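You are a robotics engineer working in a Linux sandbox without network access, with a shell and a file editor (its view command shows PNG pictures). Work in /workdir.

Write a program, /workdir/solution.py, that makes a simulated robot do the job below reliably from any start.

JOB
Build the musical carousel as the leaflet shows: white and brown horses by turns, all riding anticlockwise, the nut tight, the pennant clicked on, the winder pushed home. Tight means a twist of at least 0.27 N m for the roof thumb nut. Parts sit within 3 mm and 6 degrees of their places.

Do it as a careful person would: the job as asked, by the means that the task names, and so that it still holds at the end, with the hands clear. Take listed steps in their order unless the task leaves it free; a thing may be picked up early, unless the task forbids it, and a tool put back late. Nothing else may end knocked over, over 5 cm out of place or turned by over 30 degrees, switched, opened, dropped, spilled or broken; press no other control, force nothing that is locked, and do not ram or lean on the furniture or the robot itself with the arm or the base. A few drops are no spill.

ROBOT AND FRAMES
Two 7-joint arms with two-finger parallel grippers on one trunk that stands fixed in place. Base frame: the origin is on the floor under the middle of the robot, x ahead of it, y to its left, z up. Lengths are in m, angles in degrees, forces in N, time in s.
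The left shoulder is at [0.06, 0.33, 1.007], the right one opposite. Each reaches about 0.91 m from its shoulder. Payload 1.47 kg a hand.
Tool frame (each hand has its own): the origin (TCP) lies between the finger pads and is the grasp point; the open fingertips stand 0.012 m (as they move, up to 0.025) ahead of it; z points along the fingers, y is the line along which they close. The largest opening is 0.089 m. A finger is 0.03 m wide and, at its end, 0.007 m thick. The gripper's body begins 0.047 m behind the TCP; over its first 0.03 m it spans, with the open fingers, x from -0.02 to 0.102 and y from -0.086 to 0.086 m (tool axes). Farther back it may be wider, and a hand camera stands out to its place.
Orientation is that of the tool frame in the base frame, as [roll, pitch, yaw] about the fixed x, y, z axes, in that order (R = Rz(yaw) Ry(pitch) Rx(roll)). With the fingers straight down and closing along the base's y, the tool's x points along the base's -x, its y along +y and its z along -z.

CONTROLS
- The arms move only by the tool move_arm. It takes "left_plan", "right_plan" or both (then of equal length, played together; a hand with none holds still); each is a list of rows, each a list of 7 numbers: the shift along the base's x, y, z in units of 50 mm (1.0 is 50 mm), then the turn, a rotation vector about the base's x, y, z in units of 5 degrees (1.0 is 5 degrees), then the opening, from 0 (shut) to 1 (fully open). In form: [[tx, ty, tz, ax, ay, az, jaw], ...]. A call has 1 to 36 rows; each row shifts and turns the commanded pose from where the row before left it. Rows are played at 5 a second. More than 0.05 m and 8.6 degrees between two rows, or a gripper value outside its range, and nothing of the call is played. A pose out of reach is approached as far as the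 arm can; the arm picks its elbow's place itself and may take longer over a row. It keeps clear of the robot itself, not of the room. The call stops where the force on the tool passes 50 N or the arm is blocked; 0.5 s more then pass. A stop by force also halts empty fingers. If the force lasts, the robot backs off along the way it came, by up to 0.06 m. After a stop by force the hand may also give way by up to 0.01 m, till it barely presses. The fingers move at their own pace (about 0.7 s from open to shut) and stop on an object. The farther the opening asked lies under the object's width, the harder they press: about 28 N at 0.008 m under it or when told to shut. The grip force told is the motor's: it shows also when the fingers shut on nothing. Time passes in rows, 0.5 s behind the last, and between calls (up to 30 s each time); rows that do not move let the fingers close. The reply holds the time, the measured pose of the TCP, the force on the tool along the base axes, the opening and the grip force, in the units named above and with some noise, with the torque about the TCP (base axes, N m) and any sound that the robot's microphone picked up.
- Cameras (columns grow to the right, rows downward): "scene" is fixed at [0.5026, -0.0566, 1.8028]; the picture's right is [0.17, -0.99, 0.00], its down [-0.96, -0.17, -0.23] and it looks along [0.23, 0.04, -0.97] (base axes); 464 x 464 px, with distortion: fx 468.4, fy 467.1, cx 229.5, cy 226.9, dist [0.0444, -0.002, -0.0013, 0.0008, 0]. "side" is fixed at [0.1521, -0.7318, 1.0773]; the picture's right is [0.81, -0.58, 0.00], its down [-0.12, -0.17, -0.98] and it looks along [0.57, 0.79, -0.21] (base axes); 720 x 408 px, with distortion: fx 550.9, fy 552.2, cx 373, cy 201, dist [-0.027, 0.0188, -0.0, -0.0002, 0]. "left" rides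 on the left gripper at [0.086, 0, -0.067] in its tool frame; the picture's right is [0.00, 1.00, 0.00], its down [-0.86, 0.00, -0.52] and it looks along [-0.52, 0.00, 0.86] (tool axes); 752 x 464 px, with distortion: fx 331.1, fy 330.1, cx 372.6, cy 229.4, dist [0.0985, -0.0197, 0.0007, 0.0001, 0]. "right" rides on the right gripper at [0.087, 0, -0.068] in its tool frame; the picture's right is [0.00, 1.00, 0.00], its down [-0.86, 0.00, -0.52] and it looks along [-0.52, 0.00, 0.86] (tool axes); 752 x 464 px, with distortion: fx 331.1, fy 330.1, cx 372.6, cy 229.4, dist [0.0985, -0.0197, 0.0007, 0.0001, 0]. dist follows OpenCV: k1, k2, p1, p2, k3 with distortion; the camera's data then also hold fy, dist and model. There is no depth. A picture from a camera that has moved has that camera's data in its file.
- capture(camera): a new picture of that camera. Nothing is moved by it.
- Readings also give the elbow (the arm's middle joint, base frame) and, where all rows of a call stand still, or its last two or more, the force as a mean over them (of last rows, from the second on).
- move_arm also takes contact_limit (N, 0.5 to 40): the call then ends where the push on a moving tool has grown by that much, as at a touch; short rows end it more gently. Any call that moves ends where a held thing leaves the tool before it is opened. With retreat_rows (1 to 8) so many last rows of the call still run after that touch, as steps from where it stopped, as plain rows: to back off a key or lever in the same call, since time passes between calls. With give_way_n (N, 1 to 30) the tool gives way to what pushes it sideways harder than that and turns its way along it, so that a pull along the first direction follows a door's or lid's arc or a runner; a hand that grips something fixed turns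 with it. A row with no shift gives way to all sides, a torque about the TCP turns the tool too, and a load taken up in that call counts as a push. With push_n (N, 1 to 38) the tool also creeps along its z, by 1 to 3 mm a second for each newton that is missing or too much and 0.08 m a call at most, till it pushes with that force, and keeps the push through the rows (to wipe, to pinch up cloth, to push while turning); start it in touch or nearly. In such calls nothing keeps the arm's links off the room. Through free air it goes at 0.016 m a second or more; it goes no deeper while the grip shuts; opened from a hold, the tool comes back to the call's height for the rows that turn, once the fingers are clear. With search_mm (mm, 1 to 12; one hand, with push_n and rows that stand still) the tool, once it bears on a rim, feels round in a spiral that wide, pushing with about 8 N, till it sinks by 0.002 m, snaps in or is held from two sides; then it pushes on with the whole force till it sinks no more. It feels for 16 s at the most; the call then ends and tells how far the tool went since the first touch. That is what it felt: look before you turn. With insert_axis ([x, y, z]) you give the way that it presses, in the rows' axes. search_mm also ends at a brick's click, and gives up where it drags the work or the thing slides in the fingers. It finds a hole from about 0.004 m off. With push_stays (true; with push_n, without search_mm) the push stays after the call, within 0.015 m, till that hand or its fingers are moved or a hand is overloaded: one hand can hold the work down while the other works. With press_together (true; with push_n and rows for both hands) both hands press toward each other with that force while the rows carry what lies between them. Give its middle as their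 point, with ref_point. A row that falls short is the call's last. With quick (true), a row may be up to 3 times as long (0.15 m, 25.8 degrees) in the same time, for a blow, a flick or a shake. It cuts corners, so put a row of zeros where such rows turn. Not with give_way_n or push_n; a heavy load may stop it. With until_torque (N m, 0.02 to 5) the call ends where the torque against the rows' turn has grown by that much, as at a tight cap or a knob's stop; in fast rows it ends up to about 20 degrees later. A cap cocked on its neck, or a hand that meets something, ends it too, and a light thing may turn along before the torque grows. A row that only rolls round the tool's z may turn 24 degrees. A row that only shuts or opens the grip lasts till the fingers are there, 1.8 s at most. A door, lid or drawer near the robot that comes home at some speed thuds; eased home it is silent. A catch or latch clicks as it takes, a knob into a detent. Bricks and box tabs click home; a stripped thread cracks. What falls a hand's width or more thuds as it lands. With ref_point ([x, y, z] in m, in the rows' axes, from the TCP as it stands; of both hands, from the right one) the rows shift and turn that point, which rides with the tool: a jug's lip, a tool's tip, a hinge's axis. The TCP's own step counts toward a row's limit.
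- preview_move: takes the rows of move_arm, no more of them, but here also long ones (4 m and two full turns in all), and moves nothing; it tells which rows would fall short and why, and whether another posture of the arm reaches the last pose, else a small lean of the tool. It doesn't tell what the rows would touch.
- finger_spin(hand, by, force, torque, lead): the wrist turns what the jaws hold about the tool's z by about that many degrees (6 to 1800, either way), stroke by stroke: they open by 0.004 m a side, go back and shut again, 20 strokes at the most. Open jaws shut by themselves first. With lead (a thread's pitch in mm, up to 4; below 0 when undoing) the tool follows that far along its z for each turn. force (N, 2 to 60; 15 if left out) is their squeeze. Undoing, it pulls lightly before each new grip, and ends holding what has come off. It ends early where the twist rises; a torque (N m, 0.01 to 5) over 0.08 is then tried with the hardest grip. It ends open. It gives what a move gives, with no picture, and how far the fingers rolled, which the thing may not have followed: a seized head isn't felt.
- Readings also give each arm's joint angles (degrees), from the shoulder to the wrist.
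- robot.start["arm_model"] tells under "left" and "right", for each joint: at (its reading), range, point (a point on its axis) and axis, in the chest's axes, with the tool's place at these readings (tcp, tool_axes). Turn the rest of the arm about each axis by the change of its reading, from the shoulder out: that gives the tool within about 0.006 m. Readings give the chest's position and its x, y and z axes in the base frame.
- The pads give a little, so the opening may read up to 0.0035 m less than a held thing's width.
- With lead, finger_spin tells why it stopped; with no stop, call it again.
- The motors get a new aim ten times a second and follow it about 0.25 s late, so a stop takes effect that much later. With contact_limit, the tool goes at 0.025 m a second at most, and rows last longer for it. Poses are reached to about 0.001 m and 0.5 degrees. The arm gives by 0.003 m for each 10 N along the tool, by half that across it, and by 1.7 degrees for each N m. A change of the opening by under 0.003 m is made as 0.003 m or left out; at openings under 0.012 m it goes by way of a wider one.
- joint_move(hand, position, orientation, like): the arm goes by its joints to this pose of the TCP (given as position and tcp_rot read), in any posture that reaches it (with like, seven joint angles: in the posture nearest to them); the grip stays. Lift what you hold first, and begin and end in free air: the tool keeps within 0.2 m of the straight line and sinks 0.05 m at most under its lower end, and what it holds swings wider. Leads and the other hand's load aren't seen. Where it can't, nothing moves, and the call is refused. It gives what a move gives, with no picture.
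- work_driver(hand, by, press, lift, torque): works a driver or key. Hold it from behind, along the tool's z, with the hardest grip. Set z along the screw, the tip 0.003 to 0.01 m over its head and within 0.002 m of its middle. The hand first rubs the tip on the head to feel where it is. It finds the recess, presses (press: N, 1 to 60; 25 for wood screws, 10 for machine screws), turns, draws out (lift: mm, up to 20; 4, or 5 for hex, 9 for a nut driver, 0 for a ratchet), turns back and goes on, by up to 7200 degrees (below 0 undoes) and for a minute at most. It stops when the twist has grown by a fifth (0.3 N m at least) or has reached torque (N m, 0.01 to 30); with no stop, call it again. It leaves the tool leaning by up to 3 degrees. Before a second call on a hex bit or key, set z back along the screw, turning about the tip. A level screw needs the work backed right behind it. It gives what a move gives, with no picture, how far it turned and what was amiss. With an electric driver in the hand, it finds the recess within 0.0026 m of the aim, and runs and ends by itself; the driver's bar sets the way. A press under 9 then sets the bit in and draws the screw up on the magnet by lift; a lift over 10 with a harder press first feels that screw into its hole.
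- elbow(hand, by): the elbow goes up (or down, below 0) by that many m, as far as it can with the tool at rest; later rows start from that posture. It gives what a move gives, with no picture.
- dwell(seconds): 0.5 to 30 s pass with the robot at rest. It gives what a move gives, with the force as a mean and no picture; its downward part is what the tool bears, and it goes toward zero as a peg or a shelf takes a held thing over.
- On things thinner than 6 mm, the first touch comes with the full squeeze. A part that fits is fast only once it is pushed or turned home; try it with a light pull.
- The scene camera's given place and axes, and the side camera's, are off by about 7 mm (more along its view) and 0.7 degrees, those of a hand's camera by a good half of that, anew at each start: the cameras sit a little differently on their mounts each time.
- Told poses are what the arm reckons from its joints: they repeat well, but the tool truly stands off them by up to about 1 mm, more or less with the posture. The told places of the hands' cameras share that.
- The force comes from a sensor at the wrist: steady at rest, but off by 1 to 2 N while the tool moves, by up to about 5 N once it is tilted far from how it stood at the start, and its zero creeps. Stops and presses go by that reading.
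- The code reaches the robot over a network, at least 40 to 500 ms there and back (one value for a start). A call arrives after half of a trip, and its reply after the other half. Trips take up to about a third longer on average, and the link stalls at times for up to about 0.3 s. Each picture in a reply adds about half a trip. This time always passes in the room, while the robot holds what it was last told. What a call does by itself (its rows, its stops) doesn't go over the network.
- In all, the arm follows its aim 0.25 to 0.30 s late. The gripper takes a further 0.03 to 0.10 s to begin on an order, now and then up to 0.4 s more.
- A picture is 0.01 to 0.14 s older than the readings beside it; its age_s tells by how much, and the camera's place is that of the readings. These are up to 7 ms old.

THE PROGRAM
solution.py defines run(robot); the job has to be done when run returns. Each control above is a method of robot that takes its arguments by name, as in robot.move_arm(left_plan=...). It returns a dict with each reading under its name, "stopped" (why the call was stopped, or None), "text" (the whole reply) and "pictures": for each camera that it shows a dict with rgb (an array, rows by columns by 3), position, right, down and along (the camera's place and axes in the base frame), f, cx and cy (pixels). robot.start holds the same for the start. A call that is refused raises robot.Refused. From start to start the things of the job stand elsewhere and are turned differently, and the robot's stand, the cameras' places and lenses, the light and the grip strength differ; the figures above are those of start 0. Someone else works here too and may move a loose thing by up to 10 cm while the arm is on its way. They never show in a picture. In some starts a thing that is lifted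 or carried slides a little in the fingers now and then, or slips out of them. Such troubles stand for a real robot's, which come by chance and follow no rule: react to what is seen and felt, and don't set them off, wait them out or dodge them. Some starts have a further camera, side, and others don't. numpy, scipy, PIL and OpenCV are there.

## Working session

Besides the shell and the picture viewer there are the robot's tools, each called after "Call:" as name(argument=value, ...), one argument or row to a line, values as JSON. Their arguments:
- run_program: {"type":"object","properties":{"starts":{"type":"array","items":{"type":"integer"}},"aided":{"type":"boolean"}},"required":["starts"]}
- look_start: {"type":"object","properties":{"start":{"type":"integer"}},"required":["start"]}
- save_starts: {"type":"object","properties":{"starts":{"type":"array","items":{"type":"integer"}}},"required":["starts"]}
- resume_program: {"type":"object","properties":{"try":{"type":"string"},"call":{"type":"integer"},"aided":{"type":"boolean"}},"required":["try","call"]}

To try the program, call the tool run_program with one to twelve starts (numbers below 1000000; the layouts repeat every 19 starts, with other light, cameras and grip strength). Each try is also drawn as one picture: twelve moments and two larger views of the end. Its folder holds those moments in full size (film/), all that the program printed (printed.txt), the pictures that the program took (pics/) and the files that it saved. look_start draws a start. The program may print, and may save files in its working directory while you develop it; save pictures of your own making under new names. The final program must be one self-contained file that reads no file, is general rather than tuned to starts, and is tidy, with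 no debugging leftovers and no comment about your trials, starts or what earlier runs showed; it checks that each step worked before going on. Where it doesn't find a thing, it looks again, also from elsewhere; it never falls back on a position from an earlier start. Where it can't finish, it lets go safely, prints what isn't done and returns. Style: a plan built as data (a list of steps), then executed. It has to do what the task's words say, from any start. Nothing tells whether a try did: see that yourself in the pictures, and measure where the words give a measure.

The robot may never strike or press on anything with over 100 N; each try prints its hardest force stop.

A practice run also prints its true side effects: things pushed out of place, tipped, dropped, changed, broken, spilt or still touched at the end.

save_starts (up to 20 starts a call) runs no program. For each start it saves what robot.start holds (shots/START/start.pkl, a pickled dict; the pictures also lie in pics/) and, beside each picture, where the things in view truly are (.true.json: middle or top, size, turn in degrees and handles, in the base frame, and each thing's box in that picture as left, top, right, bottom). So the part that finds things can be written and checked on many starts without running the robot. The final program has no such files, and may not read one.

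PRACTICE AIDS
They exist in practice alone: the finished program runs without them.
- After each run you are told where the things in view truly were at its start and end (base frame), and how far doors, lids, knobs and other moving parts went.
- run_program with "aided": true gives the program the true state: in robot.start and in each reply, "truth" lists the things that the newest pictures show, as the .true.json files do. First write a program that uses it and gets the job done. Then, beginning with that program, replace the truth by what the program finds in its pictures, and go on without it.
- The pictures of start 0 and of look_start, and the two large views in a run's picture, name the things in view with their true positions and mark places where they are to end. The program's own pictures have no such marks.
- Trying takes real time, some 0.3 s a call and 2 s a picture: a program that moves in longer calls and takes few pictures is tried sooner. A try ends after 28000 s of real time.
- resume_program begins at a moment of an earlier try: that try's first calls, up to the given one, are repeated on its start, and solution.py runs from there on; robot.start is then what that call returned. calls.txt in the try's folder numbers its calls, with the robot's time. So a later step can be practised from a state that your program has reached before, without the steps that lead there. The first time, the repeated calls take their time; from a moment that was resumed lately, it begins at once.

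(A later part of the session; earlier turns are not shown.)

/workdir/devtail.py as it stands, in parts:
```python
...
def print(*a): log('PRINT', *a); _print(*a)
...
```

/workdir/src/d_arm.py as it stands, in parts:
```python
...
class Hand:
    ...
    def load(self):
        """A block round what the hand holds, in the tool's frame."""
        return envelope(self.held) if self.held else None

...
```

```bash
cd /workdir && cat src/g_steps.py
```

```text
# ---------------------------------------------------------------- the steps

SQUEEZE = 9 * MM
PITCH = 1 * MM
SNUG, TIGHT, AMPLE = 0.12, 0.27, 0.36


@dataclass
class Step:
    """An action on a part.  Its seat is a pose in the base's frame, entered for `depth` mm against `way`."""
    action: Callable
    part: str
    base: str
    seat: np.ndarray
    depth: float
    grips: list
    way: tuple = (0, 0, 1)

    def __str__(self):
        return f"{self.action.__name__.replace('_', ' ')} the {self.part}"

    def seats(self, part, base):
        """The seat, turned in the ways that make no difference to the part."""
        if not part.period:
            return [self.seat @ turn(z=yaw_of(part.pose) - yaw_of(base.pose) + yaw) for yaw in (0, -30, 30)]
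        return [self.seat @ turn(z=yaw) for yaw in range(0, 360, part.period)]

    def before(self, seat, gap=6):
        """The part's pose `gap` mm short of where it begins to go in."""
        return seat @ shift(*np.array(self.way) * (self.depth + gap) * MM)


class Task:
    """One go at a step, which may use the share `leeway` of the job's tolerances."""

    def __init__(self, bench, step, leeway=1.0):
        self.bench, self.step, self.leeway = bench, step, leeway
        self.part, self.base, self.drum = (bench.parts[name] for name in (step.part, step.base, "drum"))
        self.hand = self.watcher = self.grip = self.seat = self.home = None

    @property
    def goal(self):
        return self.base.pose @ self.seat

    @property
    def way(self):
        return self.goal[:3, :3] @ self.step.way

    @property
    def to_go(self):
        return (self.part.pose[:3, 3] - self.goal[:3, 3]) @ self.way

    @property
    def entered(self):
        beside = norm((self.part.pose - self.goal)[:3, 3] - self.to_go * self.way)
        return beside < 5 * MM and self.to_go < (self.step.depth - 4) * MM

    def advance(self, distance, **options):
        return self.hand.move(shift(*-self.way * distance) @ self.hand.pose, **options)

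    # ------------------------------------------------------------ taking and leaving

    def choose(self, *hands):
        self.hand, self.grip, self.seat = choose_grip(self.bench, self.step, hands)
        self.watcher = self.bench.other(self.hand)
        log("STEP", self.step, self.hand.side, "heading %.0f tilt %.0f" % (heading_of(self.grip.tool), 180 - tilt_of(self.grip.tool)), fmt(self.grip.tool))

    def grasp(self):
        """Looks at the part from near, and grips it."""
        bench, hand, part, grip = self.bench, self.hand, self.part, self.grip
        if not self.watcher.held:
            bench.park(self.watcher)
        hand.opening = max(grip.wide, 0.05)
        bench.travel(hand, part.pose @ grip.tool @ BACK_OFF)
        was = part.pose
        view = bench.look(hand, part, self.drum)
        log("TAKE", part.name, fmt(inv(was) @ part.pose), "err", fmt(inv(hand.told) @ hand.pose), scores(bench, [view])); near(part)
        bench.expect_all_in_place([view])
        hand.opening = grip.wide
        hand.move(part.pose @ grip.tool @ shift(z=-0.035), pace=0.01)
        if not hand.feel(part.pose @ grip.tool):
            raise Trouble(f"the fingers met something beside the {part.name}")
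        hand.settle(part.pose @ grip.tool)
        hand.jaws(grip.width - SQUEEZE)
        if not -4 * MM < hand.width - grip.width < 2.5 * MM:
            raise Trouble(f"the fingers didn't get hold of the {part.name}")
        hand.held, hand.gripped = part, hand.width

    def fetch(self):
        """Takes the part and brings it before its seat, where the other hand looks on."""
        self.choose(*self.bench.hands)
        self.grasp()
        hand, part = self.hand, self.part
        off = inv(hand.pose) @ part.pose @ self.grip.tool
        self.home, part.parent = part.pose, hand
        part.local = shift(off[0, 3], 0, off[2, 3]) @ turn(y=rotvec(off)[1]) @ inv(self.grip.tool)
        if not self.entered:
            hand.move(shift(z=0.025) @ hand.pose, pace=0.008)
            self.bench.travel(hand, hand.bringing(self.step.before(self.goal)))
        self.bench.watch(self.watcher, part.pose[:3, 3], heading_of(hand.pose))
        checkpoint("lined " + part.name)

    def leave(self):
        """Lets go, backs off and checks in the pictures that the part sits in its place."""
        hand, part = self.hand, self.part
        hand.held, part.parent, part.local = None, self.base, self.step.seat
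        hand.jaws(self.grip.loose)
        hand.move(hand.pose @ BACK_OFF, pace=0.015, pause=2)
        views = [self.bench.look(each, self.drum, self.base) for each in self.bench.hands]
        fit(views, [part], [Free(part, 2, (2, 2, 4 * bool(part.period)))], self.bench.things)
        off = inv(self.step.seat) @ part.local
        log("LEFT", part.name, fmt(off), scores(self.bench, views)); near(part, self.base)
        misfit = max(norm(off[:3, 3]) / (3 * MM), norm(rotvec(off)) / 6)
        if misfit > self.leeway or agreement(views, part, self.bench.things) < SEEN:
            part.attach(None)
            raise Trouble(f"the {part.name} doesn't sit in its place")

    def give_up(self):
        """Sets a part that is still held down where it came from, unless it is in its seat already."""
        hand, part = self.hand, self.part
        if hand and part.parent is hand:
            if not self.entered:
                hand.move(shift(*self.way * 0.01) @ hand.pose, pace=0.005, contact_limit=5)
                self.bench.travel(hand, hand.bringing(shift(z=0.02) @ self.home))
                hand.feel(hand.bringing(self.home))
            part.attach(None)

    # ------------------------------------------------------------ finding the way in

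    def sight(self):
        """Finds the held part and its base in the pictures of both hands."""
        bench, part, base = self.bench, self.part, self.base
        was, base_was = part.local, base.pose
        views = [bench.look(each, self.drum) for each in (self.hand, self.watcher)]
        refit(views, part, bench.things)
        fit(views, [base], [base.free(0.3)], bench.things, (10, 6, 3))
        fit(views, [part, base], [part.free(0.5), base.free(0.3), Free(views[1], 0.3, 0)], bench.things, (3, 2))
        log("SIGHT", fmt(inv(was) @ part.local), "base", fmt(inv(base_was) @ base.pose), [round(float(agreement([v], p, bench.things)), 2) for p in (part, base) for v in views]); near(part)

    def enter(self):
        """Sets the part into the mouth of its seat; where it lands on the rim, aims anew and feels round."""
        hand, part = self.hand, self.part
        for tries in range(8):
            self.sight()
            if self.entered:
                return hand.settle(hand.bringing(shift(*self.way * MM) @ self.goal), part.local[:3, 3])
            hand.settle(hand.bringing(self.step.before(self.goal, 2.5)), part.local[:3, 3])
            self.advance(9 * MM, pace=0.0015, contact_limit=1.5, pause=1)
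            log("PECK", fmt(inv(self.goal) @ self.part.pose))
            if tries % 2 and not self.entered:
                hand.play([STILL] * 2, push_n=2, search_mm=3, insert_axis=(-self.way).tolist())
                log("SEARCH", fmt(inv(self.goal) @ self.part.pose))
            if self.entered:
                return None
            self.advance(self.to_go - (self.step.depth + 6) * MM, pause=3)
        raise Trouble(f"the {part.name} doesn't find its way in")

    def lower(self):
        """Slides the part on till it touches its seat."""
        for _ in range(12):
            if self.to_go < 0:
                return
            if self.to_go > 0.015:
                self.advance(min(self.to_go - 0.008, 0.06), pace=0.005, contact_limit=2.5, pause=2)
                continue
            self.advance(self.to_go + 3 * MM, pace=0.002, contact_limit=2.5, pause=2)
            log("AT", fmt(inv(self.goal) @ self.part.pose))
            if self.to_go < 1.5 * MM:
                return
        raise Trouble(f"the {self.part.name} sticks short of its seat")

    def twist(self, angle, axis, **options):
        """Turns the hand clockwise about the upright through a point."""
        count = int(np.ceil(angle / 8))
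        return self.hand.play([[0, 0, 0, 0, 0, -angle / count / 5]] * count + [STILL] * 3,
                              ref_point=(axis - self.hand.pose[:3, 3]).tolist(), **options)

    # ------------------------------------------------------------ the actions

    def set_in(self):
        self.fetch()
        self.enter()
        self.lower()
        self.leave()

    def mount(self):
        """Sets a horse in, and with it turns the platform back square with the drum."""
        self.fetch()
        self.enter()
        self.lower()
        askew = wrap(yaw_of(self.base.local), self.base.period)
        log("ASKEW", askew)
        if abs(askew) > 1.5:
            was, self.base.local = self.goal, self.base.local @ turn(z=-askew)
            self.hand.move(self.goal @ inv(was) @ self.hand.pose, spin=1.5, pause=1)
        self.leave()

    def screw_on(self):
        """Runs the nut down, stroke by stroke, till it is snug."""
        self.fetch()
        self.enter()
        self.advance(4 * MM, pace=0.001, contact_limit=2, pause=1)
        hand, nut, seated = self.hand, self.part, self.goal[2, 3]
        place = shift(z=self.to_go) @ self.goal
        axis, stroke = place[:3, 3], easy_stroke(hand, place, self.grip, 96)
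        hand.held, nut.parent, nut.local = None, self.drum, self.seat
        log("STROKE", axis * 1000, [round(heading_of(place @ p)) for p in stroke]); checkpoint("on thread")
        for _ in range(45):
            hand.jaws(self.grip.loose)
            hand.move(shift(z=3 * MM) @ hand.pose, pause=1)
            hand.circle(axis, place @ stroke[-1])
            hand.jaws(0)
            start = hand.pose
            if self.twist(6 * len(stroke) - 6, axis, push_n=5, insert_axis=[0, 0, -1], until_torque=SNUG):
                if axis[2] < seated + 2.5 * MM:
                    break
                continue
            # The hand gives way to the nut, so the stroke's fixed point is the spindle's true place.
            motion = hand.pose @ inv(start)
            axis[:2] += 0.7 * np.linalg.solve(np.eye(2) - motion[:2, :2], (apply(motion, axis) - axis)[:2])
            axis[2] = max(axis[2] + PITCH * yaw_of(motion) / 360, seated)
        else:
            raise Trouble("the nut doesn't come snug")
        log("SNUG", axis * 1000, fmt(self.drum.pose))
        hand.jaws(self.grip.loose)
        hand.move(shift(z=5 * MM) @ hand.pose, pause=1)
        self.leave()

    def tighten(self):
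        """Twists the nut tight, while the other hand holds the drum by its winder."""
        steady, nut, peak = Task(self.bench, HOLD_WINDER), self.part, 0
        steady.choose(*self.bench.hands)
        self.choose(steady.watcher)
        hand = self.hand
        self.grip = replace(self.grip, tool=easy_stroke(hand, nut.pose, self.grip, 42)[-1])
        steady.grasp()
        self.grasp()
        hand.held, axis = None, nut.pose[:3, 3]
        for _ in range(4):
            hand.jaws(self.grip.wide)
            hand.circle(axis, nut.pose @ self.grip.tool)
            idle = np.mean([hand.torque_about(axis) for _ in range(4)])
            hand.jaws(0)
            twists = [0]
            while len(twists) <= 14 and peak < AMPLE:
                self.twist(3, axis)
                twists.append(np.mean([hand.torque_about(axis) for _ in range(2)]) - idle)
                peak = max(peak, np.mean(twists[-2:]))
            log("TWISTS", np.array(twists), hand.read("grip_force"))
            if peak > TIGHT + 0.02:
                break
        self.leave()
        steady.advance(3 * MM, pace=0.001, contact_limit=2.5, pause=1)
        steady.leave()
        if peak < TIGHT:
            raise Trouble(f"the fingers slip on the nut at {peak:.2f} N m")

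    def click_on(self):
        self.fetch()
        hand = self.hand
        self.sight()
        hand.settle(hand.bringing(self.step.before(self.goal, 2.5)), self.part.local[:3, 3]); checkpoint("settled")
        self.advance(0.014, pace=0.001, contact_limit=2, pause=1)
        log("AT", fmt(inv(self.goal) @ self.part.pose)); self.bench.look(self.watcher); near(self.part); checkpoint("on")
        for force in (5, 10, 15, 20, 25, 30):
            hand.play([STILL] * 10, push_n=force, insert_axis=[0, 0, -1])
            log("AT", force, fmt(inv(self.goal) @ self.part.pose)); self.bench.look(self.watcher); near(self.part)
            if "click" in hand.reply["text"]:
                break
        self.leave()
```

```bash
cd /workdir && cat devtail.py exp/full.py exp/m8.py ed.py lg.sh st.sh tr.py; ls runs | tail -12; ls runs/030_start0 | head -30
```

```text
# ======================================================================= DEV ONLY
import pickle, sys, time, base64, zlib, traceback
np.set_printoptions(precision=2, suppress=True, linewidth=200)
def fmt(T): return '[%.2f %.2f %.2f | %.2f %.2f yaw %.2f]' % (*(T[:3, 3] * 1000), *rotvec(T @ turn(z=-yaw_of(T)))[:2], yaw_of(T))
class Spy:
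    def __init__(s, robot, calls=0):
        s.robot, s.start, s.Refused, s.calls, s.truth = robot, dict(robot.start), robot.Refused, calls, {}; s.last = s.start
    def __getattr__(s, name):
        if name.startswith('__'): raise AttributeError(name)
        def call(**k):
            try: r = getattr(s.robot, name)(**k)
            except s.Refused as e:
                log('   REFUSED', name, e); raise
            s.calls += 1
            if name == 'capture':
                log('  #%d capture %s' % (s.calls, k['camera']))
                if 'truth' in r: s.truth = r['truth']
                return r
            if name == 'preview_move':
                log('  #%d preview %s' % (s.calls, r['text'])); return r
            s.last = r
            hs = [h for h in ('left', 'right') if h + '_plan' in k or k.get('hand') == h] or ['left', 'right']
            opt = {a: (np.round(b, 3).tolist() if not isinstance(b, (str, bool)) else b) for a, b in k.items() if not a.endswith('_plan') and a not in ('like', 'position', 'orientation', 'hand')}
            for h in hs:
                log('  #%d %s %s n%d %s t%.0f p%s r%s F%s%s T%s w%.1f g%.0f q%s%s' % (s.calls, name[:5], h[0], len(k.get(h + '_plan', [])), opt or '', r['time'], np.array(r[h + '_position']) * 1000, np.array(r[h + '_tcp_rot']), np.array(r[h + '_force']),
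                    ' M%s' % np.array(r[h + '_mean force']) if h + '_mean force' in r else '', np.array(r[h + '_ft_torque']), r[h + '_width'] * 1000, r[h + '_grip_force'], np.array(r[h + '_joint angles']).round().astype(int), ' STOP ' + str(r['stopped']).split('; the commanded pose now lies')[0].replace('the force on the tool changed by as much as was asked', 'touch') if r['stopped'] else ''))
            for l in r['text'].split('\n'):
                if not l.startswith(('time', 'left_', 'right_', 'chest', 'truth')) and 'joints allow' not in l and 'stops so far' not in l and l.strip() and l.strip() not in str(r['stopped']): log('       |', l)
            return r
        return call
_LOG = None
def log(*a):
    global _LOG
    if _LOG is None: _LOG = open('log.txt', 'w')
    _LOG.write(' '.join(' '.join(str(x).split()) if isinstance(x, np.ndarray) else str(x) for x in a).replace('[ ', '[').replace('  ', ' ').replace('  ', ' ') + '\n'); _LOG.flush()
_print = print
def print(*a): log('PRINT', *a); _print(*a)
DEV = {}
_view_init = View.__init__
def _vi(self, picture, camera, fingers=(), told=None):
    _view_init(self, picture, camera, fingers, told)
    b = DEV.get('bench'); self.number = DEV['spy'].calls
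    if b is None: return
    side = next((h.side for h in b.hands if h.camera is camera), 'scene')
    pic = {k: v for k, v in picture.items() if k != 'rgb'}
    pickle.dump(dict(pic=pic, png=cv2.imencode('.png', np.asarray(picture['rgb'], np.uint8))[1], side=side, state=state_of(b), truth=DEV['spy'].truth), open('view%04d.pkl' % self.number, 'wb'))
View.__init__ = _vi
_bench_init = Bench.__init__
def _bi(self, robot):
    _bench_init(self, robot); DEV['bench'] = self
    if RESUME: restore(self, RESUME)
Bench.__init__ = _bi
def plain(o): return {k: v for k, v in vars(o).items() if isinstance(v, (np.ndarray, float, int, bool, str, type(None), np.floating, np.bool_)) and k not in ('surface', 'stand', 'period', 'rest', 'held')}
def state_of(b):
    return dict(calls=DEV['spy'].calls, model={k: DEV['spy'].start[k] for k in ('arm_model', 'chest position', 'chest axes')},
                readings={k: v for k, v in DEV['spy'].last.items() if k not in ('pictures', 'truth', 'arm_model')},
                board=b.board.pose, overhead=vars(b.overhead).copy(), parts={n: dict(plain(p), parent=p.parent and getattr(p.parent, 'name', None) or p.parent and p.parent.side) for n, p in b.parts.items()},
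                stands=[(s.name, s.solids is HOLDER, s.pose) for s in b.stands], bench=plain(b),
                hands=[dict(camera=vars(h.camera).copy(), plain=plain(h), held=h.held and h.held.name) for h in b.hands])
def restore(b, st):
    b.board.pose = b.leaflet.pose = st['board']; vars(b.overhead).update(st['overhead']); vars(b).update(st['bench'])
    for n, p in st['parts'].items():
        p = dict(p)
        if 'pose' in p: p['local'] = p.pop('pose')
        vars(b.parts[n]).update(p); b.parts[n].parent = {**b.parts, 'left': b.hands[0], 'right': b.hands[1], None: None}[p.get('parent')]
    b.stands = [Body(n, HOLDER if k else REST, p) for n, k, p in st['stands']]
    for h, d in zip(b.hands, st['hands']):
        vars(h.camera).update(d['camera']); vars(h).update(d['plain']); h.held = d['held'] and b.parts[d['held']]
def checkpoint(tag):
    st = state_of(DEV['bench']); st['tag'] = tag
    pickle.dump(st, open('state%04d.pkl' % st['calls'], 'wb')); log('CHECKPOINT', st['calls'], tag, 'cpu %.0f' % time.process_time())
def begin(robot):
    spy = DEV['spy'] = Spy(robot, RESUME['calls'] if RESUME else 0)
    if RESUME: spy.start = {**RESUME['readings'], **{k: v for k, v in spy.start.items() if v is not None}, **RESUME['model']}; spy.last = spy.start
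    return spy
def truth(*words):
    T = DEV['spy'].truth; T = T if isinstance(T, list) else T.get('things', [])
    log('TRUTH', *['%s %s yaw %s tilt %s z%s;' % (x['name'], x['centre'], x['yaw'], x['tilt'], x['foot_top_z']) for x in T if any(w in x['name'] for w in words)])
def guarded(f):
    def run(robot):
        try: f(robot)
        except Exception: log(traceback.format_exc()[-700:]); _print('EXCEPTION')
    return run
def near(*parts):
    T = DEV['spy'].truth
    for p in parts:
        c = apply(p.pose, (p.surface.min(0) + p.surface.max(0)) / 2); key = p.name.split()[-1]
        xs = [x for x in T if x['name'].endswith(key)]
        if xs:
            x = min(xs, key=lambda x: norm(c - x['centre']))
            log('TRUE', p.name, x['centre'], 'off', (np.array(x['centre']) - c) * 1000, 'yaw', x['yaw'], 'believed %.1f' % yaw_of(p.pose), 'tilt', x['tilt'], x['foot_top_z'])
def scores(b, views):
    out = []
    for p in b.parts.values():
        m = edge_marks(views, p, b.things) if p.pose is not None else []
        if len(m) > 5: out.append('%s %d/%d' % (''.join(w[0] for w in p.name.split()[:-1]) + p.name.split()[-1][:3], 100 * m.mean(), len(m)))
    return ' '.join(out)
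_run = run
@guarded
def run(robot):
    spy = begin(robot)
    if RESUME:
        Bench.survey = lambda self: None
        PLAN[:] = PLAN[len(PLAN) - RESUME['bench']['left']:]
    _run(spy); log('END cpu %.0f' % time.process_time())
@guarded
def run(robot):
    b = Bench(begin(robot)); st = PLAN[len(PLAN) - RESUME['bench']['left']]
    if b.parts['platform'].parent: b.parts['platform'].local = b.parts['platform'].local @ turn(z=-90 * round(yaw_of(b.parts['platform'].local) / 90))
    t = Task(b, st); t.fetch(); h = t.hand; rng = np.random.default_rng(1)
    for i in range(10):
        t.sight(); off = unit(rng.normal(size=2)) * (1.0 + 0.6 * (i % 2)) * MM; f = (2, 1.2)[i >= 6]
        h.settle(h.bringing(st.before(t.goal @ shift(*off), 2.5)), t.part.local[:3, 3])
        t.advance(9 * MM, pace=0.0015, contact_limit=1.5, pause=1); a = fmt(inv(t.goal) @ t.part.pose); t0 = h.reply['time']
        if t.to_go > (st.depth - 4) * MM:
            h.play([STILL] * 2, push_n=f, search_mm=3, insert_axis=(-t.way).tolist())
        log('RES', f, a, fmt(inv(t.goal) @ t.part.pose), '%.1f' % (h.reply['time'] - t0), h.read('force'), str(h.reply['stopped'])[:150])
        t.advance(t.to_go - (st.depth + 6) * MM, pause=1); t.advance(t.to_go - (st.depth + 6) * MM, pause=3)
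    t.sight()
def sub(f,a,b,n=1):
    f=f if '.' in f else __import__('glob').glob('/workdir/src/%s_*.py'%f)[0]
    s=open(f).read(); assert a in s,(f,a); open(f,'w').write(s.replace(a,b) if n==0 else s.replace(a,b,n))
def cut(f,a,b,new):
    f=f if '.' in f else __import__('glob').glob('/workdir/src/%s_*.py'%f)[0]
    s=open(f).read(); i=s.index(a); j=s.index(b,i) if b else len(s); open(f,'w').write(s[:i]+new+s[j:])
#!/bin/bash
# lg.sh RUN[.START] [from-pattern]: compact log
r=${1%%.*}; s=${1#*.}; [ "$s" = "$1" ] && s='*'
sed -n "/${2:-.}/,\$p" /workdir/runs/$(printf %03d $r)_start$s/log.txt | sed 's/ q\[[^]]*\]//; s/ r\[[^]]*\]//; s/move_ //; s/contact_limit/cl/' | sed 's/ F\[[^]]*\] M/ M/' | grep -v ' capture ' | cut -c1-${W:-230}
#!/bin/bash
# st.sh RUN [pattern]: grep all starts of a run
for d in /workdir/runs/$(printf %03d $1)_start*; do echo "== ${d##*_}"; grep -E "${2:-PRINT|FOUND|Error|TWISTS|END|REFUSED}" $d/log.txt | cut -c1-${W:-150}; done
"""tr.py RUN step word...: true poses relative to the drum through a run"""
from off import *
def rel(T,x):
    d=[t for t in T if t['name']=='carousel drum']
    if not d: return None
    d=d[0]; K=shift(*d['centre'][:2],0.749)@turn(z=d['yaw'])@shift(-0.00145)
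    return apply(inv(K),x['centre'])*1000,wrap(x['yaw']-d['yaw']),x['tilt']
if __name__=='__main__':
  out=[]
  for n in view_numbers(sys.argv[1])[::int(sys.argv[2])]:
    d=pickle.load(open(rdir(sys.argv[1])+'/view%04d.pkl'%n,'rb')); T=d['truth']
    r=[rel(T,x) for x in T if any(w in x['name'] for w in sys.argv[3:])]
    if r and r[0]: out.append('#%d t%.0f '%(n,d['state']['readings']['time'])+' '.join('(%.0f %.0f %.0f) y%.0f t%d'%(*a,b,c) for a,b,c in r))
  print('; '.join(out))
025_start0
026_start0
026_start1
027_start0
027_start1
027_start2
027_start4
028_start2
029_start4
030_start0
030_start3
030_start5
calls.txt
film
film.png
log.txt
pics
printed.txt
solution.py
state0025.pkl
state0034.pkl
state0043.pkl
state0055.pkl
state0073.pkl
state0087.pkl
state0099.pkl
state0113.pkl
state0125.pkl
state0140.pkl
state0150.pkl
state0165.pkl
state0183.pkl
state0194.pkl
state0207.pkl
state0216.pkl
state0225.pkl
state0258.pkl
state0266.pkl
state0281.pkl
state0296.pkl
state0308.pkl
state0342.pkl
```

```bash
cd /workdir && cat off.py vw.py sg.py t6.py; ls start0/pics v | head -60
```

```text
import os
os.environ['OMP_NUM_THREADS']='1';os.environ['OPENBLAS_NUM_THREADS']='1'
import glob,pickle,json,time,sys
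for _f in sorted(glob.glob('/workdir/src/[a-y]_*.py')): exec(compile(open(_f).read(),_f,'exec'))
np.set_printoptions(precision=2,suppress=True,linewidth=200)
def toolpose(d,h):
    T=shift(*d[h+'_position']); T[:3,:3]=Rotation.from_euler('xyz',d[h+'_tcp_rot'],degrees=True).as_matrix(); return T
def fmt(T): return '[%.2f %.2f %.2f | %.2f %.2f yaw %.2f]'%(*(T[:3,3]*1000),*rotvec(T@turn(z=-yaw_of(T)))[:2],yaw_of(T))
def draw(view,outlines,sc=2,crop=None,rot=True):
    im=cv2.resize(view.image.astype(np.uint8)[:,:,::-1],None,fx=sc,fy=sc,interpolation=cv2.INTER_CUBIC)
    for o in outlines:
        if o.view is not view: continue
        px=view.project(apply(o.body.pose,o.points))
        ok=(np.abs(o.misses())<1)&(o.weights>0.2) if o.found is not None else np.ones(len(px),bool)
        for p,k in zip((px+.5)*sc-.5,ok): cv2.circle(im,(int(round(p[0])),int(round(p[1]))),1 if sc>1 else 0,(0,255,0) if k else (0,0,255),-1)
    if crop is not None:
        x0,y0,x1,y1=[int(c*sc) for c in crop]; im=cv2.copyMakeBorder(im,1000,1000,1000,1000,0)[y0+1000:y1+1000,x0+1000:x1+1000]
    return im[::-1,::-1] if rot else im
def montage(name,ims,cols):
    H=max(i.shape[0] for i in ims);W=max(i.shape[1] for i in ims)
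    ims=[cv2.copyMakeBorder(np.ascontiguousarray(i),0,H-i.shape[0],0,W-i.shape[1],0) for i in ims]
    while len(ims)%cols: ims.append(ims[0]*0)
    cv2.imwrite('/workdir/v/'+name+'.png',np.vstack([np.hstack(ims[i:i+cols]) for i in range(0,len(ims),cols)]))
def ortho(v,o,ex,ey,xr,yr,res,grid=5,gam=0.8):
    xs=np.arange(xr[0],xr[1],res);ys=np.arange(yr[1],yr[0],-res)
    X=np.array(o)+xs[None,:,None]*np.array(ex)*MM+ys[:,None,None]*np.array(ey)*MM
    im=cv2.remap(v.image[:,:,::-1],v.project(X).astype(np.float32),None,cv2.INTER_CUBIC)
    im=(255*(np.clip(im,0,255)/255)**gam).astype(np.uint8); ov=im.copy()
    for g in np.arange(np.ceil(xr[0]/grid),xr[1]/grid)*grid:
        u=int(round((g-xr[0])/res)); cv2.line(ov,(u,0),(u,len(ys)),(255,255,0),1); cv2.putText(im,'%d'%g,(u-8,10),0,0.35,(0,255,0),1)
    for g in np.arange(np.ceil(yr[0]/grid),yr[1]/grid)*grid:
        w=int(round((yr[1]-g)/res)); cv2.line(ov,(0,w),(len(xs),w),(255,255,0),1); cv2.putText(im,'%d'%g,(0,w+3),0,0.35,(0,255,0),1)
    return cv2.addWeighted(im,0.8,ov,0.2,0)
def sideview(v,T,xr,yr,res,grid=5):
    d=T[:3,3]-v.eye; ex=unit(np.cross(d,T[:3,2])); return ortho(v,T[:3,3],ex,T[:3,2],xr,yr,res,grid)
def topview(v,T,z,xr,yr,res,grid=5): return ortho(v,apply(T,[0,0,z*MM]),T[:3,0],T[:3,1],xr,yr,res,grid)
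class FakeRobot:
    def __init__(s,start): s.start=start
def _restore(b, st):
    b.board.pose = b.leaflet.pose = st['board']; vars(b.overhead).update(st['overhead']); vars(b).update(st['bench'])
    for n, p in st['parts'].items():
        p = dict(p)
        if 'pose' in p: p['local'] = p.pop('pose')
        vars(b.parts[n]).update(p); b.parts[n].parent = {**b.parts, 'left': b.hands[0], 'right': b.hands[1], None: None}[p.get('parent')]
    b.stands = [Body(n, HOLDER if k else REST, p) for n, k, p in st['stands']]
    for h, d in zip(b.hands, st['hands']):
        vars(h.camera).update(d['camera']); vars(h).update(d['plain']); h.held = d['held'] and b.parts[d['held']]
def bench_of(st):
    b=Bench(FakeRobot({**st['readings'],**st['model']})); _restore(b,st); return b
def rdir(run):
    r=str(run).split('.'); return glob.glob('/workdir/runs/%03d_'%int(r[0])+('start'+r[1] if len(r)>1 else '*'))[0]
def load_state(run,call=None):
    f=sorted(glob.glob(rdir(run)+'/state*.pkl'))[-1] if call is None else rdir(run)+'/state%04d.pkl'%call
    return bench_of(pickle.load(open(f,'rb')))
def load_view(run,n,b=None):
    d=pickle.load(open(rdir(run)+'/view%04d.pkl'%n,'rb')); own=bench_of(d['state']); b=b or own
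    pic=dict(d['pic'],rgb=cv2.imdecode(d['png'],1))
    if d['side']=='scene': v=View(pic,b.overhead)
    else:
        i=d['side']=='right'; h=own.hands[i]
        v=View(pic,b.hands[i].camera,[Body('fingers',gripper_solids(round(h.width/MM))[:5],h.pose),own.other(h).gripper,own.other(h).forearm],h.pose@HAND_CAMERA)
    v.bench,v.truth,v.number,v.side=own,d['truth'],n,d['side']; return v
def view_numbers(run): return [int(f[-8:-4]) for f in sorted(glob.glob(rdir(run)+'/view*.pkl'))]
log=print
def near(*a): pass
def checkpoint(*a): pass
_d=open('/workdir/devtail.py').read(); exec(_d[_d.index('def scores('):])
"""vw.py RUN scale cols N[:part[:halfsize]] ...  shows saved views (upright), optionally cropped round a part with its believed outline"""
from off import *
run,sc,cols=sys.argv[1],float(sys.argv[2]),int(sys.argv[3]); ims=[]
for a in sys.argv[4:]:
    ps=a.split(':'); v=load_view(run,int(ps[0])); b=v.bench; O=[];crop=None
    if len(ps)>1:
        p=[q for n,q in b.parts.items() if n.startswith(ps[1].lstrip('+').replace('_',' '))][0]
        if ps[1][0]=='+': O=[outline_of(v,q,b.things,6) for q in b.things]
        c=v.project(apply(p.pose,p.surface.mean(0))); r=float(ps[2]) if len(ps)>2 else 100
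        if r: crop=(c[0]-r,c[1]-r,c[0]+r,c[1]+r)
    ims.append(draw(v,O,sc,crop,v.side!='scene'))
montage('a',ims,cols)
"""sg.py RUN N part base half scale: redo a sight offline from views N, N+1 and draw it"""
from off import *
def pair(run,a):
    n=[k for k in view_numbers(run) if k>=a][:2]
    v2=load_view(run,n[1]); b=v2.bench; v1=load_view(run,n[0],b)
    held=[h.held for h in b.hands if h.held]
    for v in (v1,v2):
        fit([v],[t for t in b.things if t not in held],[Free(v,1,0.1)],held); h=b.hands[v.side=='right']
        h.error=v.pose@inv(h.told@HAND_CAMERA@h.camera.mount); v.fingers[0].pose=h.pose
    return b,[v1,v2]
def off_true(v,p):
    c=apply(p.pose,(p.surface.min(0)+p.surface.max(0))/2); x=min([x for x in v.truth if x['name'].endswith(p.name.split()[-1])],key=lambda x:norm(c-x['centre']))
    return (np.array(x['centre'])-c)*1000
if __name__=='__main__':
    b,vs=pair(sys.argv[1],int(sys.argv[2])); p,base=[b.parts[a.replace('_',' ')] for a in sys.argv[3:5]]; r,sc=map(float,sys.argv[5:7])
    refit(vs,p,b.things); O=fit(vs,[p,base],[p.free(.5),base.free(.3),Free(vs[1],.3,0)],b.things,(3,2),2.5)
    print(off_true(vs[1],p),off_true(vs[1],base),fmt(inv(base.pose)@p.pose)); ims=[]
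    for v in vs:
        c=v.project(p.middle); ims+=[draw(v,o,sc,(c[0]-r,c[1]-r*.7,c[0]+r,c[1]+r*.7)) for o in (O,[])]
    montage('a',ims,2)
from off import *
import off
def surveyed(run):
    ns=view_numbers(run); b=load_view(run,ns[0]).bench
    vs=[load_view(run,n,b) for n in ns[:11]]
    for h in b.hands: h.swing=lambda g:None
    b.look_down=lambda: vs[0]; b.tour=lambda: vs[1:]
    t=time.time(); b.survey(); print(run,'%.1fs'%(time.time()-t),fmt(b.board.pose),*[fmt(c.mount) for c in (b.hands[0].camera,b.hands[1].camera)])
    pickle.dump((b.board.pose,{n:p.pose for n,p in b.parts.items()},[(s.solids is HOLDER,s.pose) for s in b.stands],[vars(c) for c in (b.hands[0].camera,b.hands[1].camera,b.overhead)]),open('v/sv%s.pkl'%run,'wb'))
    return b,vs
def cached(run):
    ns=view_numbers(run); b=load_view(run,ns[0]).bench
    vs=[load_view(run,n,b) for n in ns[:11]]
    b.board.pose,P,S,C=pickle.load(open('v/sv%s.pkl'%run,'rb'))
    b.leaflet.pose=b.board.pose
    for n in P: b.parts[n].pose=P[n]
    b.stands=[Body('stand',HOLDER if k else REST,p) for k,p in S]
    for c,d in zip((b.hands[0].camera,b.hands[1].camera,b.overhead),C): vars(c).update(d)
    return b,vs
if __name__=='__main__':
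  for run in sys.argv[1:]:
    b,vs=surveyed(run)
    print('   ',*['%s %s;'%(n[:1]+n.split()[1][0] if 'horse' in n else n[:4],'NONE' if p.pose is None else '%.1f %.1f %.0f %.2f'%(*(inv(b.board.pose)@p.pose)[:2,3]*1000,wrap(yaw_of(inv(b.board.pose)@p.pose),p.period or 1),agreement(vs[1:],p,b.things))) for n,p in b.parts.items()])
start0/pics:
000_left.json
000_left.png
000_right.json
000_right.png
000_scene.json
000_scene.png
000_side.json
000_side.png

v:
a.png
all.png
b.png
g.png
o1.txt
sv6.0.pkl
sv6.11.pkl
sv6.15.pkl
sv6.18.pkl
sv6.3.pkl
sv6.8.pkl
```

View /workdir/runs/030_start0/film.png

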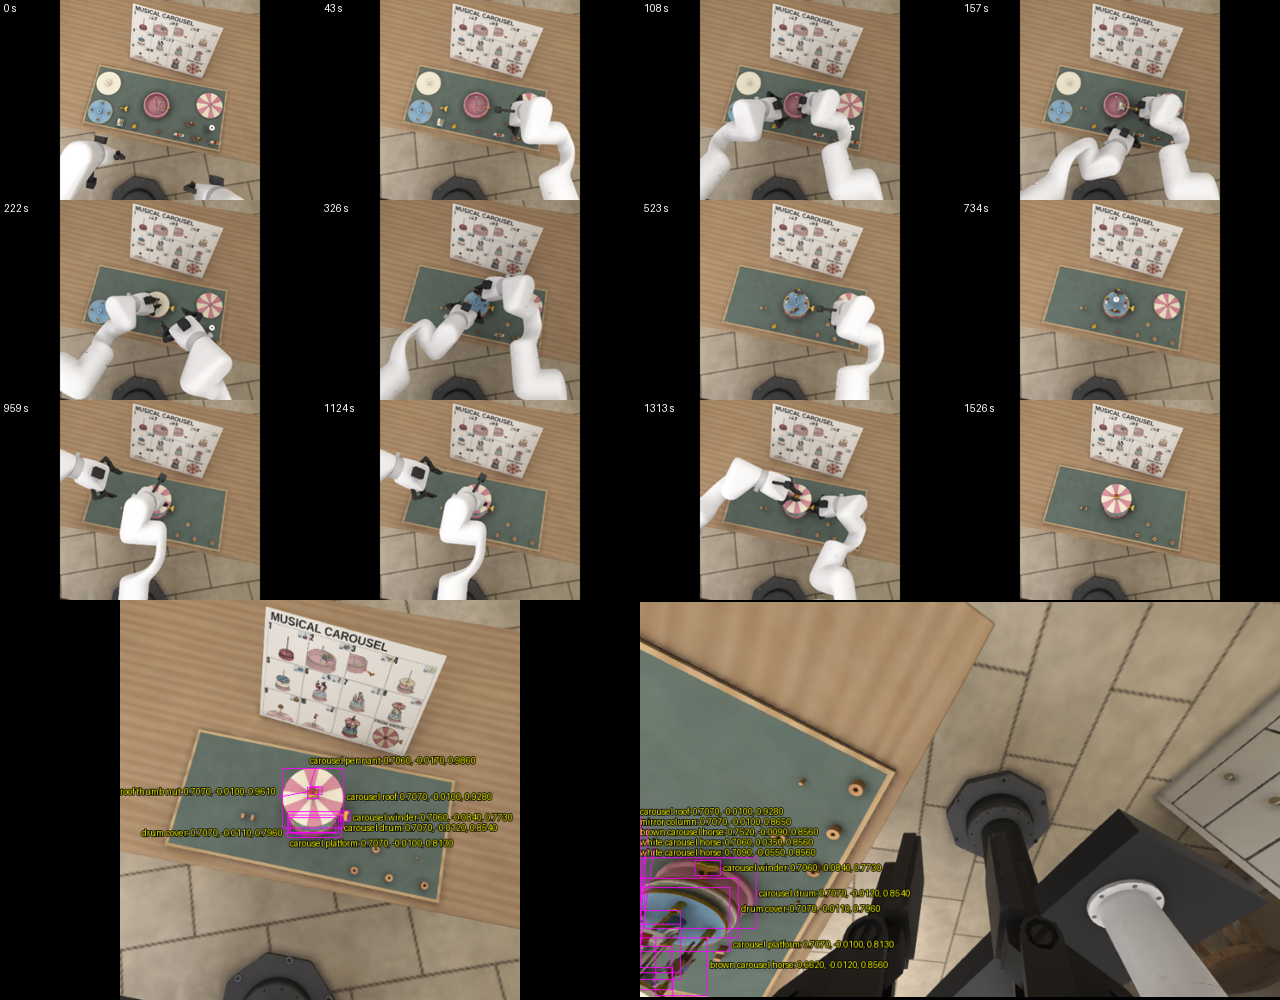

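```bash
cd /workdir && W=260 ./lg.sh 30.0 'STEP click' | head -60; cat runs/030_start0/printed.txt | head; ls runs/030_start0/film
```

```text
STEP click on the pennant right heading 180 tilt 35 [4.02 -0.00 32.03 | -0.00 -145.00 yaw 180.00]
 #774 l n31 t1453 p[499.1 478.9 1031.4] M[0.99 -1.14 -0.28] T[0.22 0.17 -0.01] w32.0 g0
 #775 r n7 t1455 p[574.5 -87.4 829.9] M[-0.58 -0.11 -0.31] T[0.04 -0.05 -0.02] w49.9 g0
TAKE pennant [0.48 -0.03 -0.01 | 0.00 0.00 yaw -0.00] err [0.29 0.59 -0.33 | -0.11 -0.06 yaw -0.06] dru 89/176 cov 91/50 pla 81/170 col 87/79 fwhor 84/19 swhor 77/52 fbhor 70/20 sbhor 82/10 win 64/14 pen 91/90
TRUE pennant [0.574, -0.055, 0.768] off [0.35 0.9 0.01] yaw -91.0 believed -88.9 tilt 0 [0.749, 0.787]
 #777 r n3 t1457 p[574.7 -73.1 810.7] F[0. -0.2 -0.3] T[0.06 -0.01 0. ] w29.3 g0
 #778 r n8 {'cl': 4} t1459 p[573.5 -52.9 780.1] F[-0.1 -0.3 -0.4] T[0.07 -0.03 0. ] w28.9 g0
 #779 r n2 t1460 p[574.5 -52.8 781.1] F[-0.1 -0.2 -0.3] T[0.06 -0.03 -0.02] w29.3 g0
 #780 r n2 t1461 p[574.5 -52.8 781.1] M[-0.1 -0.3 -0.31] T[0.08 -0.04 -0.02] w12.9 g23
 #781 r n4 t1463 p[574.3 -52.7 806.9] F[-0.1 -0.2 -0.6] T[0.08 -0.01 -0.01] w12.9 g22
 #782 r n17 t1467 p[707.5 -15. 1010.5] M[0.28 0.04 -0.12] T[0.05 -0.03 -0.01] w12.9 g22
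 #783 l n36 t1475 p[573.9 36. 1096.4] F[0.7 -1.5 -0.3] T[0.22 0.09 0.11] w88.9 g0
 #784 l n3 t1477 p[576.5 24.1 1098.4] M[1.22 -1.72 -0.15] T[0.22 0.14 0.1 ] w88.9 g0
CHECKPOINT 784 lined pennant cpu 115
REFIT [0.71 0.66]
SIGHT [-0.43 0.13 0.17 | 0.20 0.71 yaw 0.06] base [-0.79 0.02 0.01 | 0.00 0.00 yaw -0.35] [0.65, 0.7, 0.0, 0.82]
TRUE pennant [0.707, -0.017, 0.998] off [0.11 0.48 0.41] yaw -93.0 believed -90.5 tilt 0 [0.979, 1.017]
 #787 r n2 t1479 p[707.3 -15.1 1007.2] F[-0.2 -0.1 -0.3] T[0.05 -0.04 -0.03] w12.9 g23
 #788 r n2 t1480 p[706.8 -13.8 1006.9] F[-0.2 -0.2 -0.3] T[0.05 -0.04 -0.03] w12.9 g23
 #789 r n2 t1481 p[706.9 -13.9 1006.9] F[-0.1 -0.2 -0.3] T[0.05 -0.03 -0.02] w12.9 g23
 #790 r n2 t1482 p[706.3 -15.1 1007.2] F[-0.3 -0.2 -0.4] T[0.06 -0.04 -0.03] w12.9 g22
 #791 r n2 t1483 p[707.1 -14.9 1006.9] F[-0.1 -0.3 -0.4] T[0.06 -0.03 -0.01] w12.9 g23
CHECKPOINT 791 settled cpu 116
 #792 r n16 {'cl': 2} t1484 p[707.2 -14.4 1003.1] F[-0.2 -0.2 -0.1] T[0.02 -0.02 -0.01] w12.9 g23 STOP stopped in row 6 (right hand): touch
AT [-0.10 0.32 6.49 | 0.32 0.12 yaw -0.24]
TRUE pennant [0.707, -0.017, 0.99] off [0.4 -0.01 -0.21] yaw -94.0 believed -91.0 tilt 1 [0.971, 1.009]
CHECKPOINT 793 on cpu 116
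 #794 r n10 {'push_n': 5, 'insert_axis': [0, 0, -1]} t1488 p[707. -14.3 998.7] M[-0.26 -0.47 3.38] T[0.11 0.01 -0.01] w12.9 g23
AT 5 [-0.32 0.16 2.10 | 0.41 0.32 yaw -0.19]
TRUE pennant [0.707, -0.017, 0.986] off [0.58 -0.16 0.19] yaw -94.0 believed -91.0 tilt 1 [0.967, 1.005]
 #796 r n10 {'push_n': 10, 'insert_axis': [0, 0, -1]} t1491 p[706.9 -14.3 998.5] M[-0.38 -0.69 9. ] T[0.12 0.02 -0.02] w12.9 g23
AT 10 [-0.37 0.19 1.91 | 0.65 0.42 yaw -0.16]
TRUE pennant [0.707, -0.017, 0.986] off [0.62 -0.18 0.4 ] yaw -94.0 believed -90.9 tilt 0 [0.966, 1.005]
 #798 r n10 {'push_n': 15, 'insert_axis': [0, 0, -1]} t1494 p[706.9 -14.4 998.4] M[-0.76 -0.97 13.8 ] T[0.11 0.01 -0.01] w12.9 g23
AT 15 [-0.33 0.33 1.82 | 0.90 0.52 yaw -0.13]
TRUE pennant [0.707, -0.017, 0.986] off [0.57 -0.11 0.5 ] yaw -93.0 believed -90.9 tilt 0 [0.966, 1.005]
 #800 r n10 {'push_n': 20, 'insert_axis': [0, 0, -1]} t1497 p[707. -14.4 997.7] M[-1.29 -1. 18.63] T[0.14 0. -0.01] w12.9 g22
AT 20 [-0.39 0.55 1.13 | 1.14 0.63 yaw 0.00]
TRUE pennant [0.707, -0.017, 0.985] off [0.4 -0.13 0.21] yaw -94.0 believed -90.8 tilt 0 [0.966, 1.004]
 #802 r n10 {'push_n': 25, 'insert_axis': [0, 0, -1]} t1500 p[707.2 -14.4 993.8] M[-2. -0.81 22.86] T[0.14 0.07 0. ] w12.9 g22
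AT 25 [-0.50 0.80 -2.75 | 1.22 0.83 yaw -0.05]
TRUE pennant [0.707, -0.017, 0.985] off [0.19 -0.18 4.11] yaw -95.0 believed -90.8 tilt 1 [0.966, 1.004]
 #804 r n10 {'push_n': 30, 'insert_axis': [0, 0, -1]} t1504 p[707.4 -14.4 993.4] M[-2.56 -1.17 28.69] T[0.12 0.11 0.01] w12.9 g23
AT 30 [-0.56 0.88 -3.15 | 1.05 0.93 yaw 0.26]
TRUE pennant [0.707, -0.017, 0.985] off [0.01 -0.2 4.52] yaw -96.0 believed -90.5 tilt 1 [0.966, 1.004]
 #806 r n2 t1506 p[707.4 -14.5 993.9] M[-0.14 -0.21 -0.14] T[0.04 0. 0.01] w21.1 g0
 #807 r n7 t1508 p[705.6 -49.2 1017.5] M[-0.17 -0.14 -0.33] T[0.05 -0.01 0. ] w21.1 g0
LEFT pennant [-0.58 0.15 1.44 | 0.01 0.09 yaw 1.28] dru 85/69 cov 94/26 pla 87/212 roo 76/967 col 67/12 fwhor 85/56 swhor 57/131 fbhor 77/21 sbhor 73/167 win 78/25 nut 89/112 pen 82/197
TRUE pennant [0.706, -0.017, 0.986] off [-0.77 -0.52 0.81] yaw -96.0 believed -89.7 tilt 0 [0.967, 1.005]
TRUE drum [0.707, -0.012, 0.854] off [0.44 -0.17 -0.51] yaw -91.0 believed -90.9 tilt 0 [0.749, 0.96]
CHECKPOINT 809 done cpu 120
PRINT The carousel is built.
 #810 l n2 t1510 p[576.5 24.2 1098.4] M[0.97 -1.49 -0.25] T[0.2 0.1 0.1] w88.9 g0
 #811 r n2 t1512 p[705.6 -49.3 1017.4] M[0. -0.08 -0.35] T[0.04 -0.01 0.01] w29.3 g0
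 #812 l n36 t1519 p[500.8 466.9 1033.4] F[1.1 -1.7 -0.3] T[0.26 0.18 -0.01] w88.9 g0
 #813 l n3 t1521 p[498.6 479.1 1032. ] M[0.97 -1.21 -0.54] T[0.23 0.14 -0.01] w88.9 g0
 #814 r n21 t1526 p[500.6 -479.6 1029.8] M[-0.53 -0.63 -0.23] T[0.05 -0.07 0. ] w29.3 g0
END cpu 121
Once more, since the second brown horse doesn't sit in its place.
Once more, since the roof slipped out of the fingers.
Once more, since the roof slipped out of the fingers.
The carousel is built.
00_0s.png
01_43s.png
02_108s.png
03_157s.png
04_222s.png
05_326s.png
06_523s.png
07_734s.png
08_959s.png
09_1124s.png
10_1313s.png
11_1526s.png
```

```bash
cd /workdir && python - <<'E'
import pickle,glob
for n in (795,797):
    d=pickle.load(open('runs/030_start0/view%04d.pkl'%n,'rb'))
    r=d['state']['readings']; print(list(r.keys())); print(r['text']); print()
print([t for t in d['truth'] if 'pennant' in t['name'] or 'nut' in t['name'] or 'winder' in t['name']])
keys=set()
for f in glob.glob('runs/0[23]*/view*.pkl')+glob.glob('runs/0[23]*/state*.pkl'):
    d=pickle.load(open(f,'rb')); r=(d['state'] if 'state' in d else d)['readings']; keys|=set(r)
print(sorted(keys))
E
sed -n 790,800p runs/030_start0/calls.txt | cut -c1-300; grep -il -E "sound|click|thud" runs/*/calls.txt runs/*/log.txt | head
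```

```text
['stopped', 'text', 'time', 'left_position', 'left_tcp_rot', 'left_force', 'left_mean force', 'left_ft_torque', 'left_width', 'left_grip_force', 'left_joint angles', 'left_elbow', 'right_position', 'right_tcp_rot', 'right_force', 'right_mean force', 'right_ft_torque', 'right_width', 'right_grip_force', 'right_joint angles', 'right_elbow', "right joints allow a turn about the tool's z of", 'chest position', 'chest axes']
time: 1487.6
left_position: [0.5764, 0.0242, 1.0984]
left_tcp_rot: [-179.9, 30.1, 164.8]
left_force: [1.2, -1.5, -0.3]
left_mean force: [1.08, -1.59, -0.26]
left_ft_torque: [0.22, 0.13, 0.1]
left_width: 0.0889
left_grip_force: 0.1
left_joint angles: [145.0, -55.4, -72.1, 98.2, -77.6, 82.8, -123.7]
left_elbow: [0.2789, 0.422, 1.1859]
right_position: [0.707, -0.0143, 0.9987]
right_tcp_rot: [-179.7, 34.6, -90.9]
right_force: [0.0, -0.5, 4.2]
right_mean force: [-0.26, -0.47, 3.38]
right_ft_torque: [0.11, 0.01, -0.01]
right_width: 0.0129
right_grip_force: 22.8
right_joint angles: [-137.0, -58.6, 113.7, 53.2, 86.0, 93.3, 88.6]
right_elbow: [0.2841, -0.187, 1.1419]
right joints allow a turn about the tool's z of: [80.0, -260.0]
chest position: [0.0, 0.0, 1.007]
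chest axes: [[1.0, 0.0, 0.0001], [0.0, 1.0, 0.0], [-0.0001, 0.0, 1.0]]

['stopped', 'text', 'time', 'left_position', 'left_tcp_rot', 'left_force', 'left_mean force', 'left_ft_torque', 'left_width', 'left_grip_force', 'left_joint angles', 'left_elbow', 'right_position', 'right_tcp_rot', 'right_force', 'right_mean force', 'right_ft_torque', 'right_width', 'right_grip_force', 'right_joint angles', 'right_elbow', "right joints allow a turn about the tool's z of", 'chest position', 'chest axes']
time: 1490.8
left_position: [0.5763, 0.0242, 1.0985]
left_tcp_rot: [-179.9, 30.1, 164.8]
left_force: [1.1, -1.4, -0.2]
left_mean force: [1.13, -1.55, -0.24]
left_ft_torque: [0.21, 0.13, 0.09]
left_width: 0.0889
left_grip_force: 0.1
left_joint angles: [145.0, -55.4, -72.1, 98.2, -77.6, 82.8, -123.7]
left_elbow: [0.2789, 0.422, 1.1859]
right_position: [0.7069, -0.0143, 0.9985]
right_tcp_rot: [-179.4, 34.7, -90.7]
right_force: [-0.4, -0.7, 10.2]
right_mean force: [-0.38, -0.69, 9.0]
right_ft_torque: [0.12, 0.02, -0.02]
right_width: 0.0129
right_grip_force: 22.8
right_joint angles: [-136.7, -58.5, 113.6, 53.8, 86.1, 93.0, 88.1]
right_elbow: [0.2829, -0.1859, 1.1419]
right joints allow a turn about the tool's z of: [80.0, -260.0]
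chest position: [-0.0001, 0.0, 1.007]
chest axes: [[1.0, 0.0, 0.0003], [0.0, 1.0, 0.0], [-0.0003, 0.0, 1.0]]

[{'name': 'carousel winder', 'centre': [0.706, -0.084, 0.773], 'size': [0.039, 0.028, 0.006], 'yaw': -91.0, 'tilt': 6, 'foot_top_z': [0.767, 0.778]}, {'name': 'roof thumb nut', 'centre': [0.707, -0.01, 0.961], 'size': [0.024, 0.024, 0.024], 'yaw': -84.0, 'tilt': 0, 'foot_top_z': [0.949, 0.973]}, {'name': 'carousel pennant', 'centre': [0.707, -0.017, 0.986], 'size': [0.026, 0.013, 0.038], 'yaw': -94.0, 'tilt': 0, 'foot_top_z': [0.966, 1.005]}]
['chest axes', 'chest position', 'fingers rolled', "left joints allow a turn about the tool's z of", 'left_elbow', 'left_force', 'left_ft_torque', 'left_grip_force', 'left_joint angles', 'left_mean force', 'left_position', 'left_tcp_rot', 'left_width', 'right hand out of reach, approached as far as the arm can', "right joints allow a turn about the tool's z of", 'right_elbow', 'right_force', 'right_ft_torque', 'right_grip_force', 'right_joint angles', 'right_mean force', 'right_position', 'right_tcp_rot', 'right_width', 'stopped', 'stopped in row 4 (right hand)', 'stopped in row 5 (right hand)', 'stopped in row 6 (right hand)', 'strokes', 'text', 'time']
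790 1481.7 s move_arm
791 1482.7 s move_arm
792 1484.5 s move_arm
793 1484.6 s capture
794 1487.6 s move_arm
795 1487.7 s capture
796 1490.8 s move_arm
797 1490.8 s capture
798 1493.9 s move_arm
799 1493.9 s capture
800 1497.0 s move_arm
runs/026_start0/log.txt
runs/026_start1/log.txt
runs/027_start0/log.txt
runs/027_start1/log.txt
runs/027_start2/log.txt
runs/027_start4/log.txt
runs/030_start0/log.txt
runs/030_start3/log.txt
runs/030_start5/log.txt
```

```bash
cd /workdir; grep -ih -E "sound|click|thud|micro|heard" runs/*/calls.txt runs/*/log.txt runs/*/printed.txt | cut -c1-160 | sort | uniq -c | head; ls; ls runs/004_start0/pics | head -5
```

```text
      2 PRINT Stopped, since no hand can take the first brown horse and set it in. Not done: mount the first brown horse, mount the first white horse, mount the second 
      1 PRINT Stopped, since no hand can take the second white horse and set it in. Not done: mount the second white horse, mount the second brown horse, set in the col
      1 PRINT Stopped, since the fingers didn't get hold of the movement. Not done: set in the movement, set in the winder, set in the cover, set in the platform, mount
      1 PRINT Stopped, since the movement doesn't find its way in. Not done: set in the movement, set in the winder, set in the cover, set in the platform, mount the fi
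      1 PRINT Stopped, since the movement isn't where it was. Not done: set in the movement, set in the winder, set in the cover, set in the platform, mount the first b
      2 PRINT Stopped, since the winder doesn't sit in its place. Not done: set in the winder, set in the cover, set in the platform, mount the first brown horse, mount
      1 STEP click on the pennant right heading 180 tilt 35 [4.02 -0.00 32.03 | -0.00 -145.00 yaw 180.00]
      2 Stopped, since no hand can take the first brown horse and set it in.  Not done: mount the first brown horse, mount the first white horse, mount the second white
      1 Stopped, since no hand can take the second white horse and set it in.  Not done: mount the second white horse, mount the second brown horse, set in the column, 
      1 Stopped, since the fingers didn't get hold of the movement.  Not done: set in the movement, set in the winder, set in the cover, set in the platform, mount the 
build.py
col.py
colours.pkl
dev.py
devtail.py
dims.py
dims_src.py
ed.py
exp
fit004.pkl
lg.sh
off.py
old
pics
runs
sg.py
sh.py
shots
solution.py
src
st.sh
start0
t2.py
t5.py
t6.py
t7.py
t8.py
t9.py
tl.py
tr.py
v
vw.py
000_left.json
000_left.png
000_right.json
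000_right.png
000_scene.json
```

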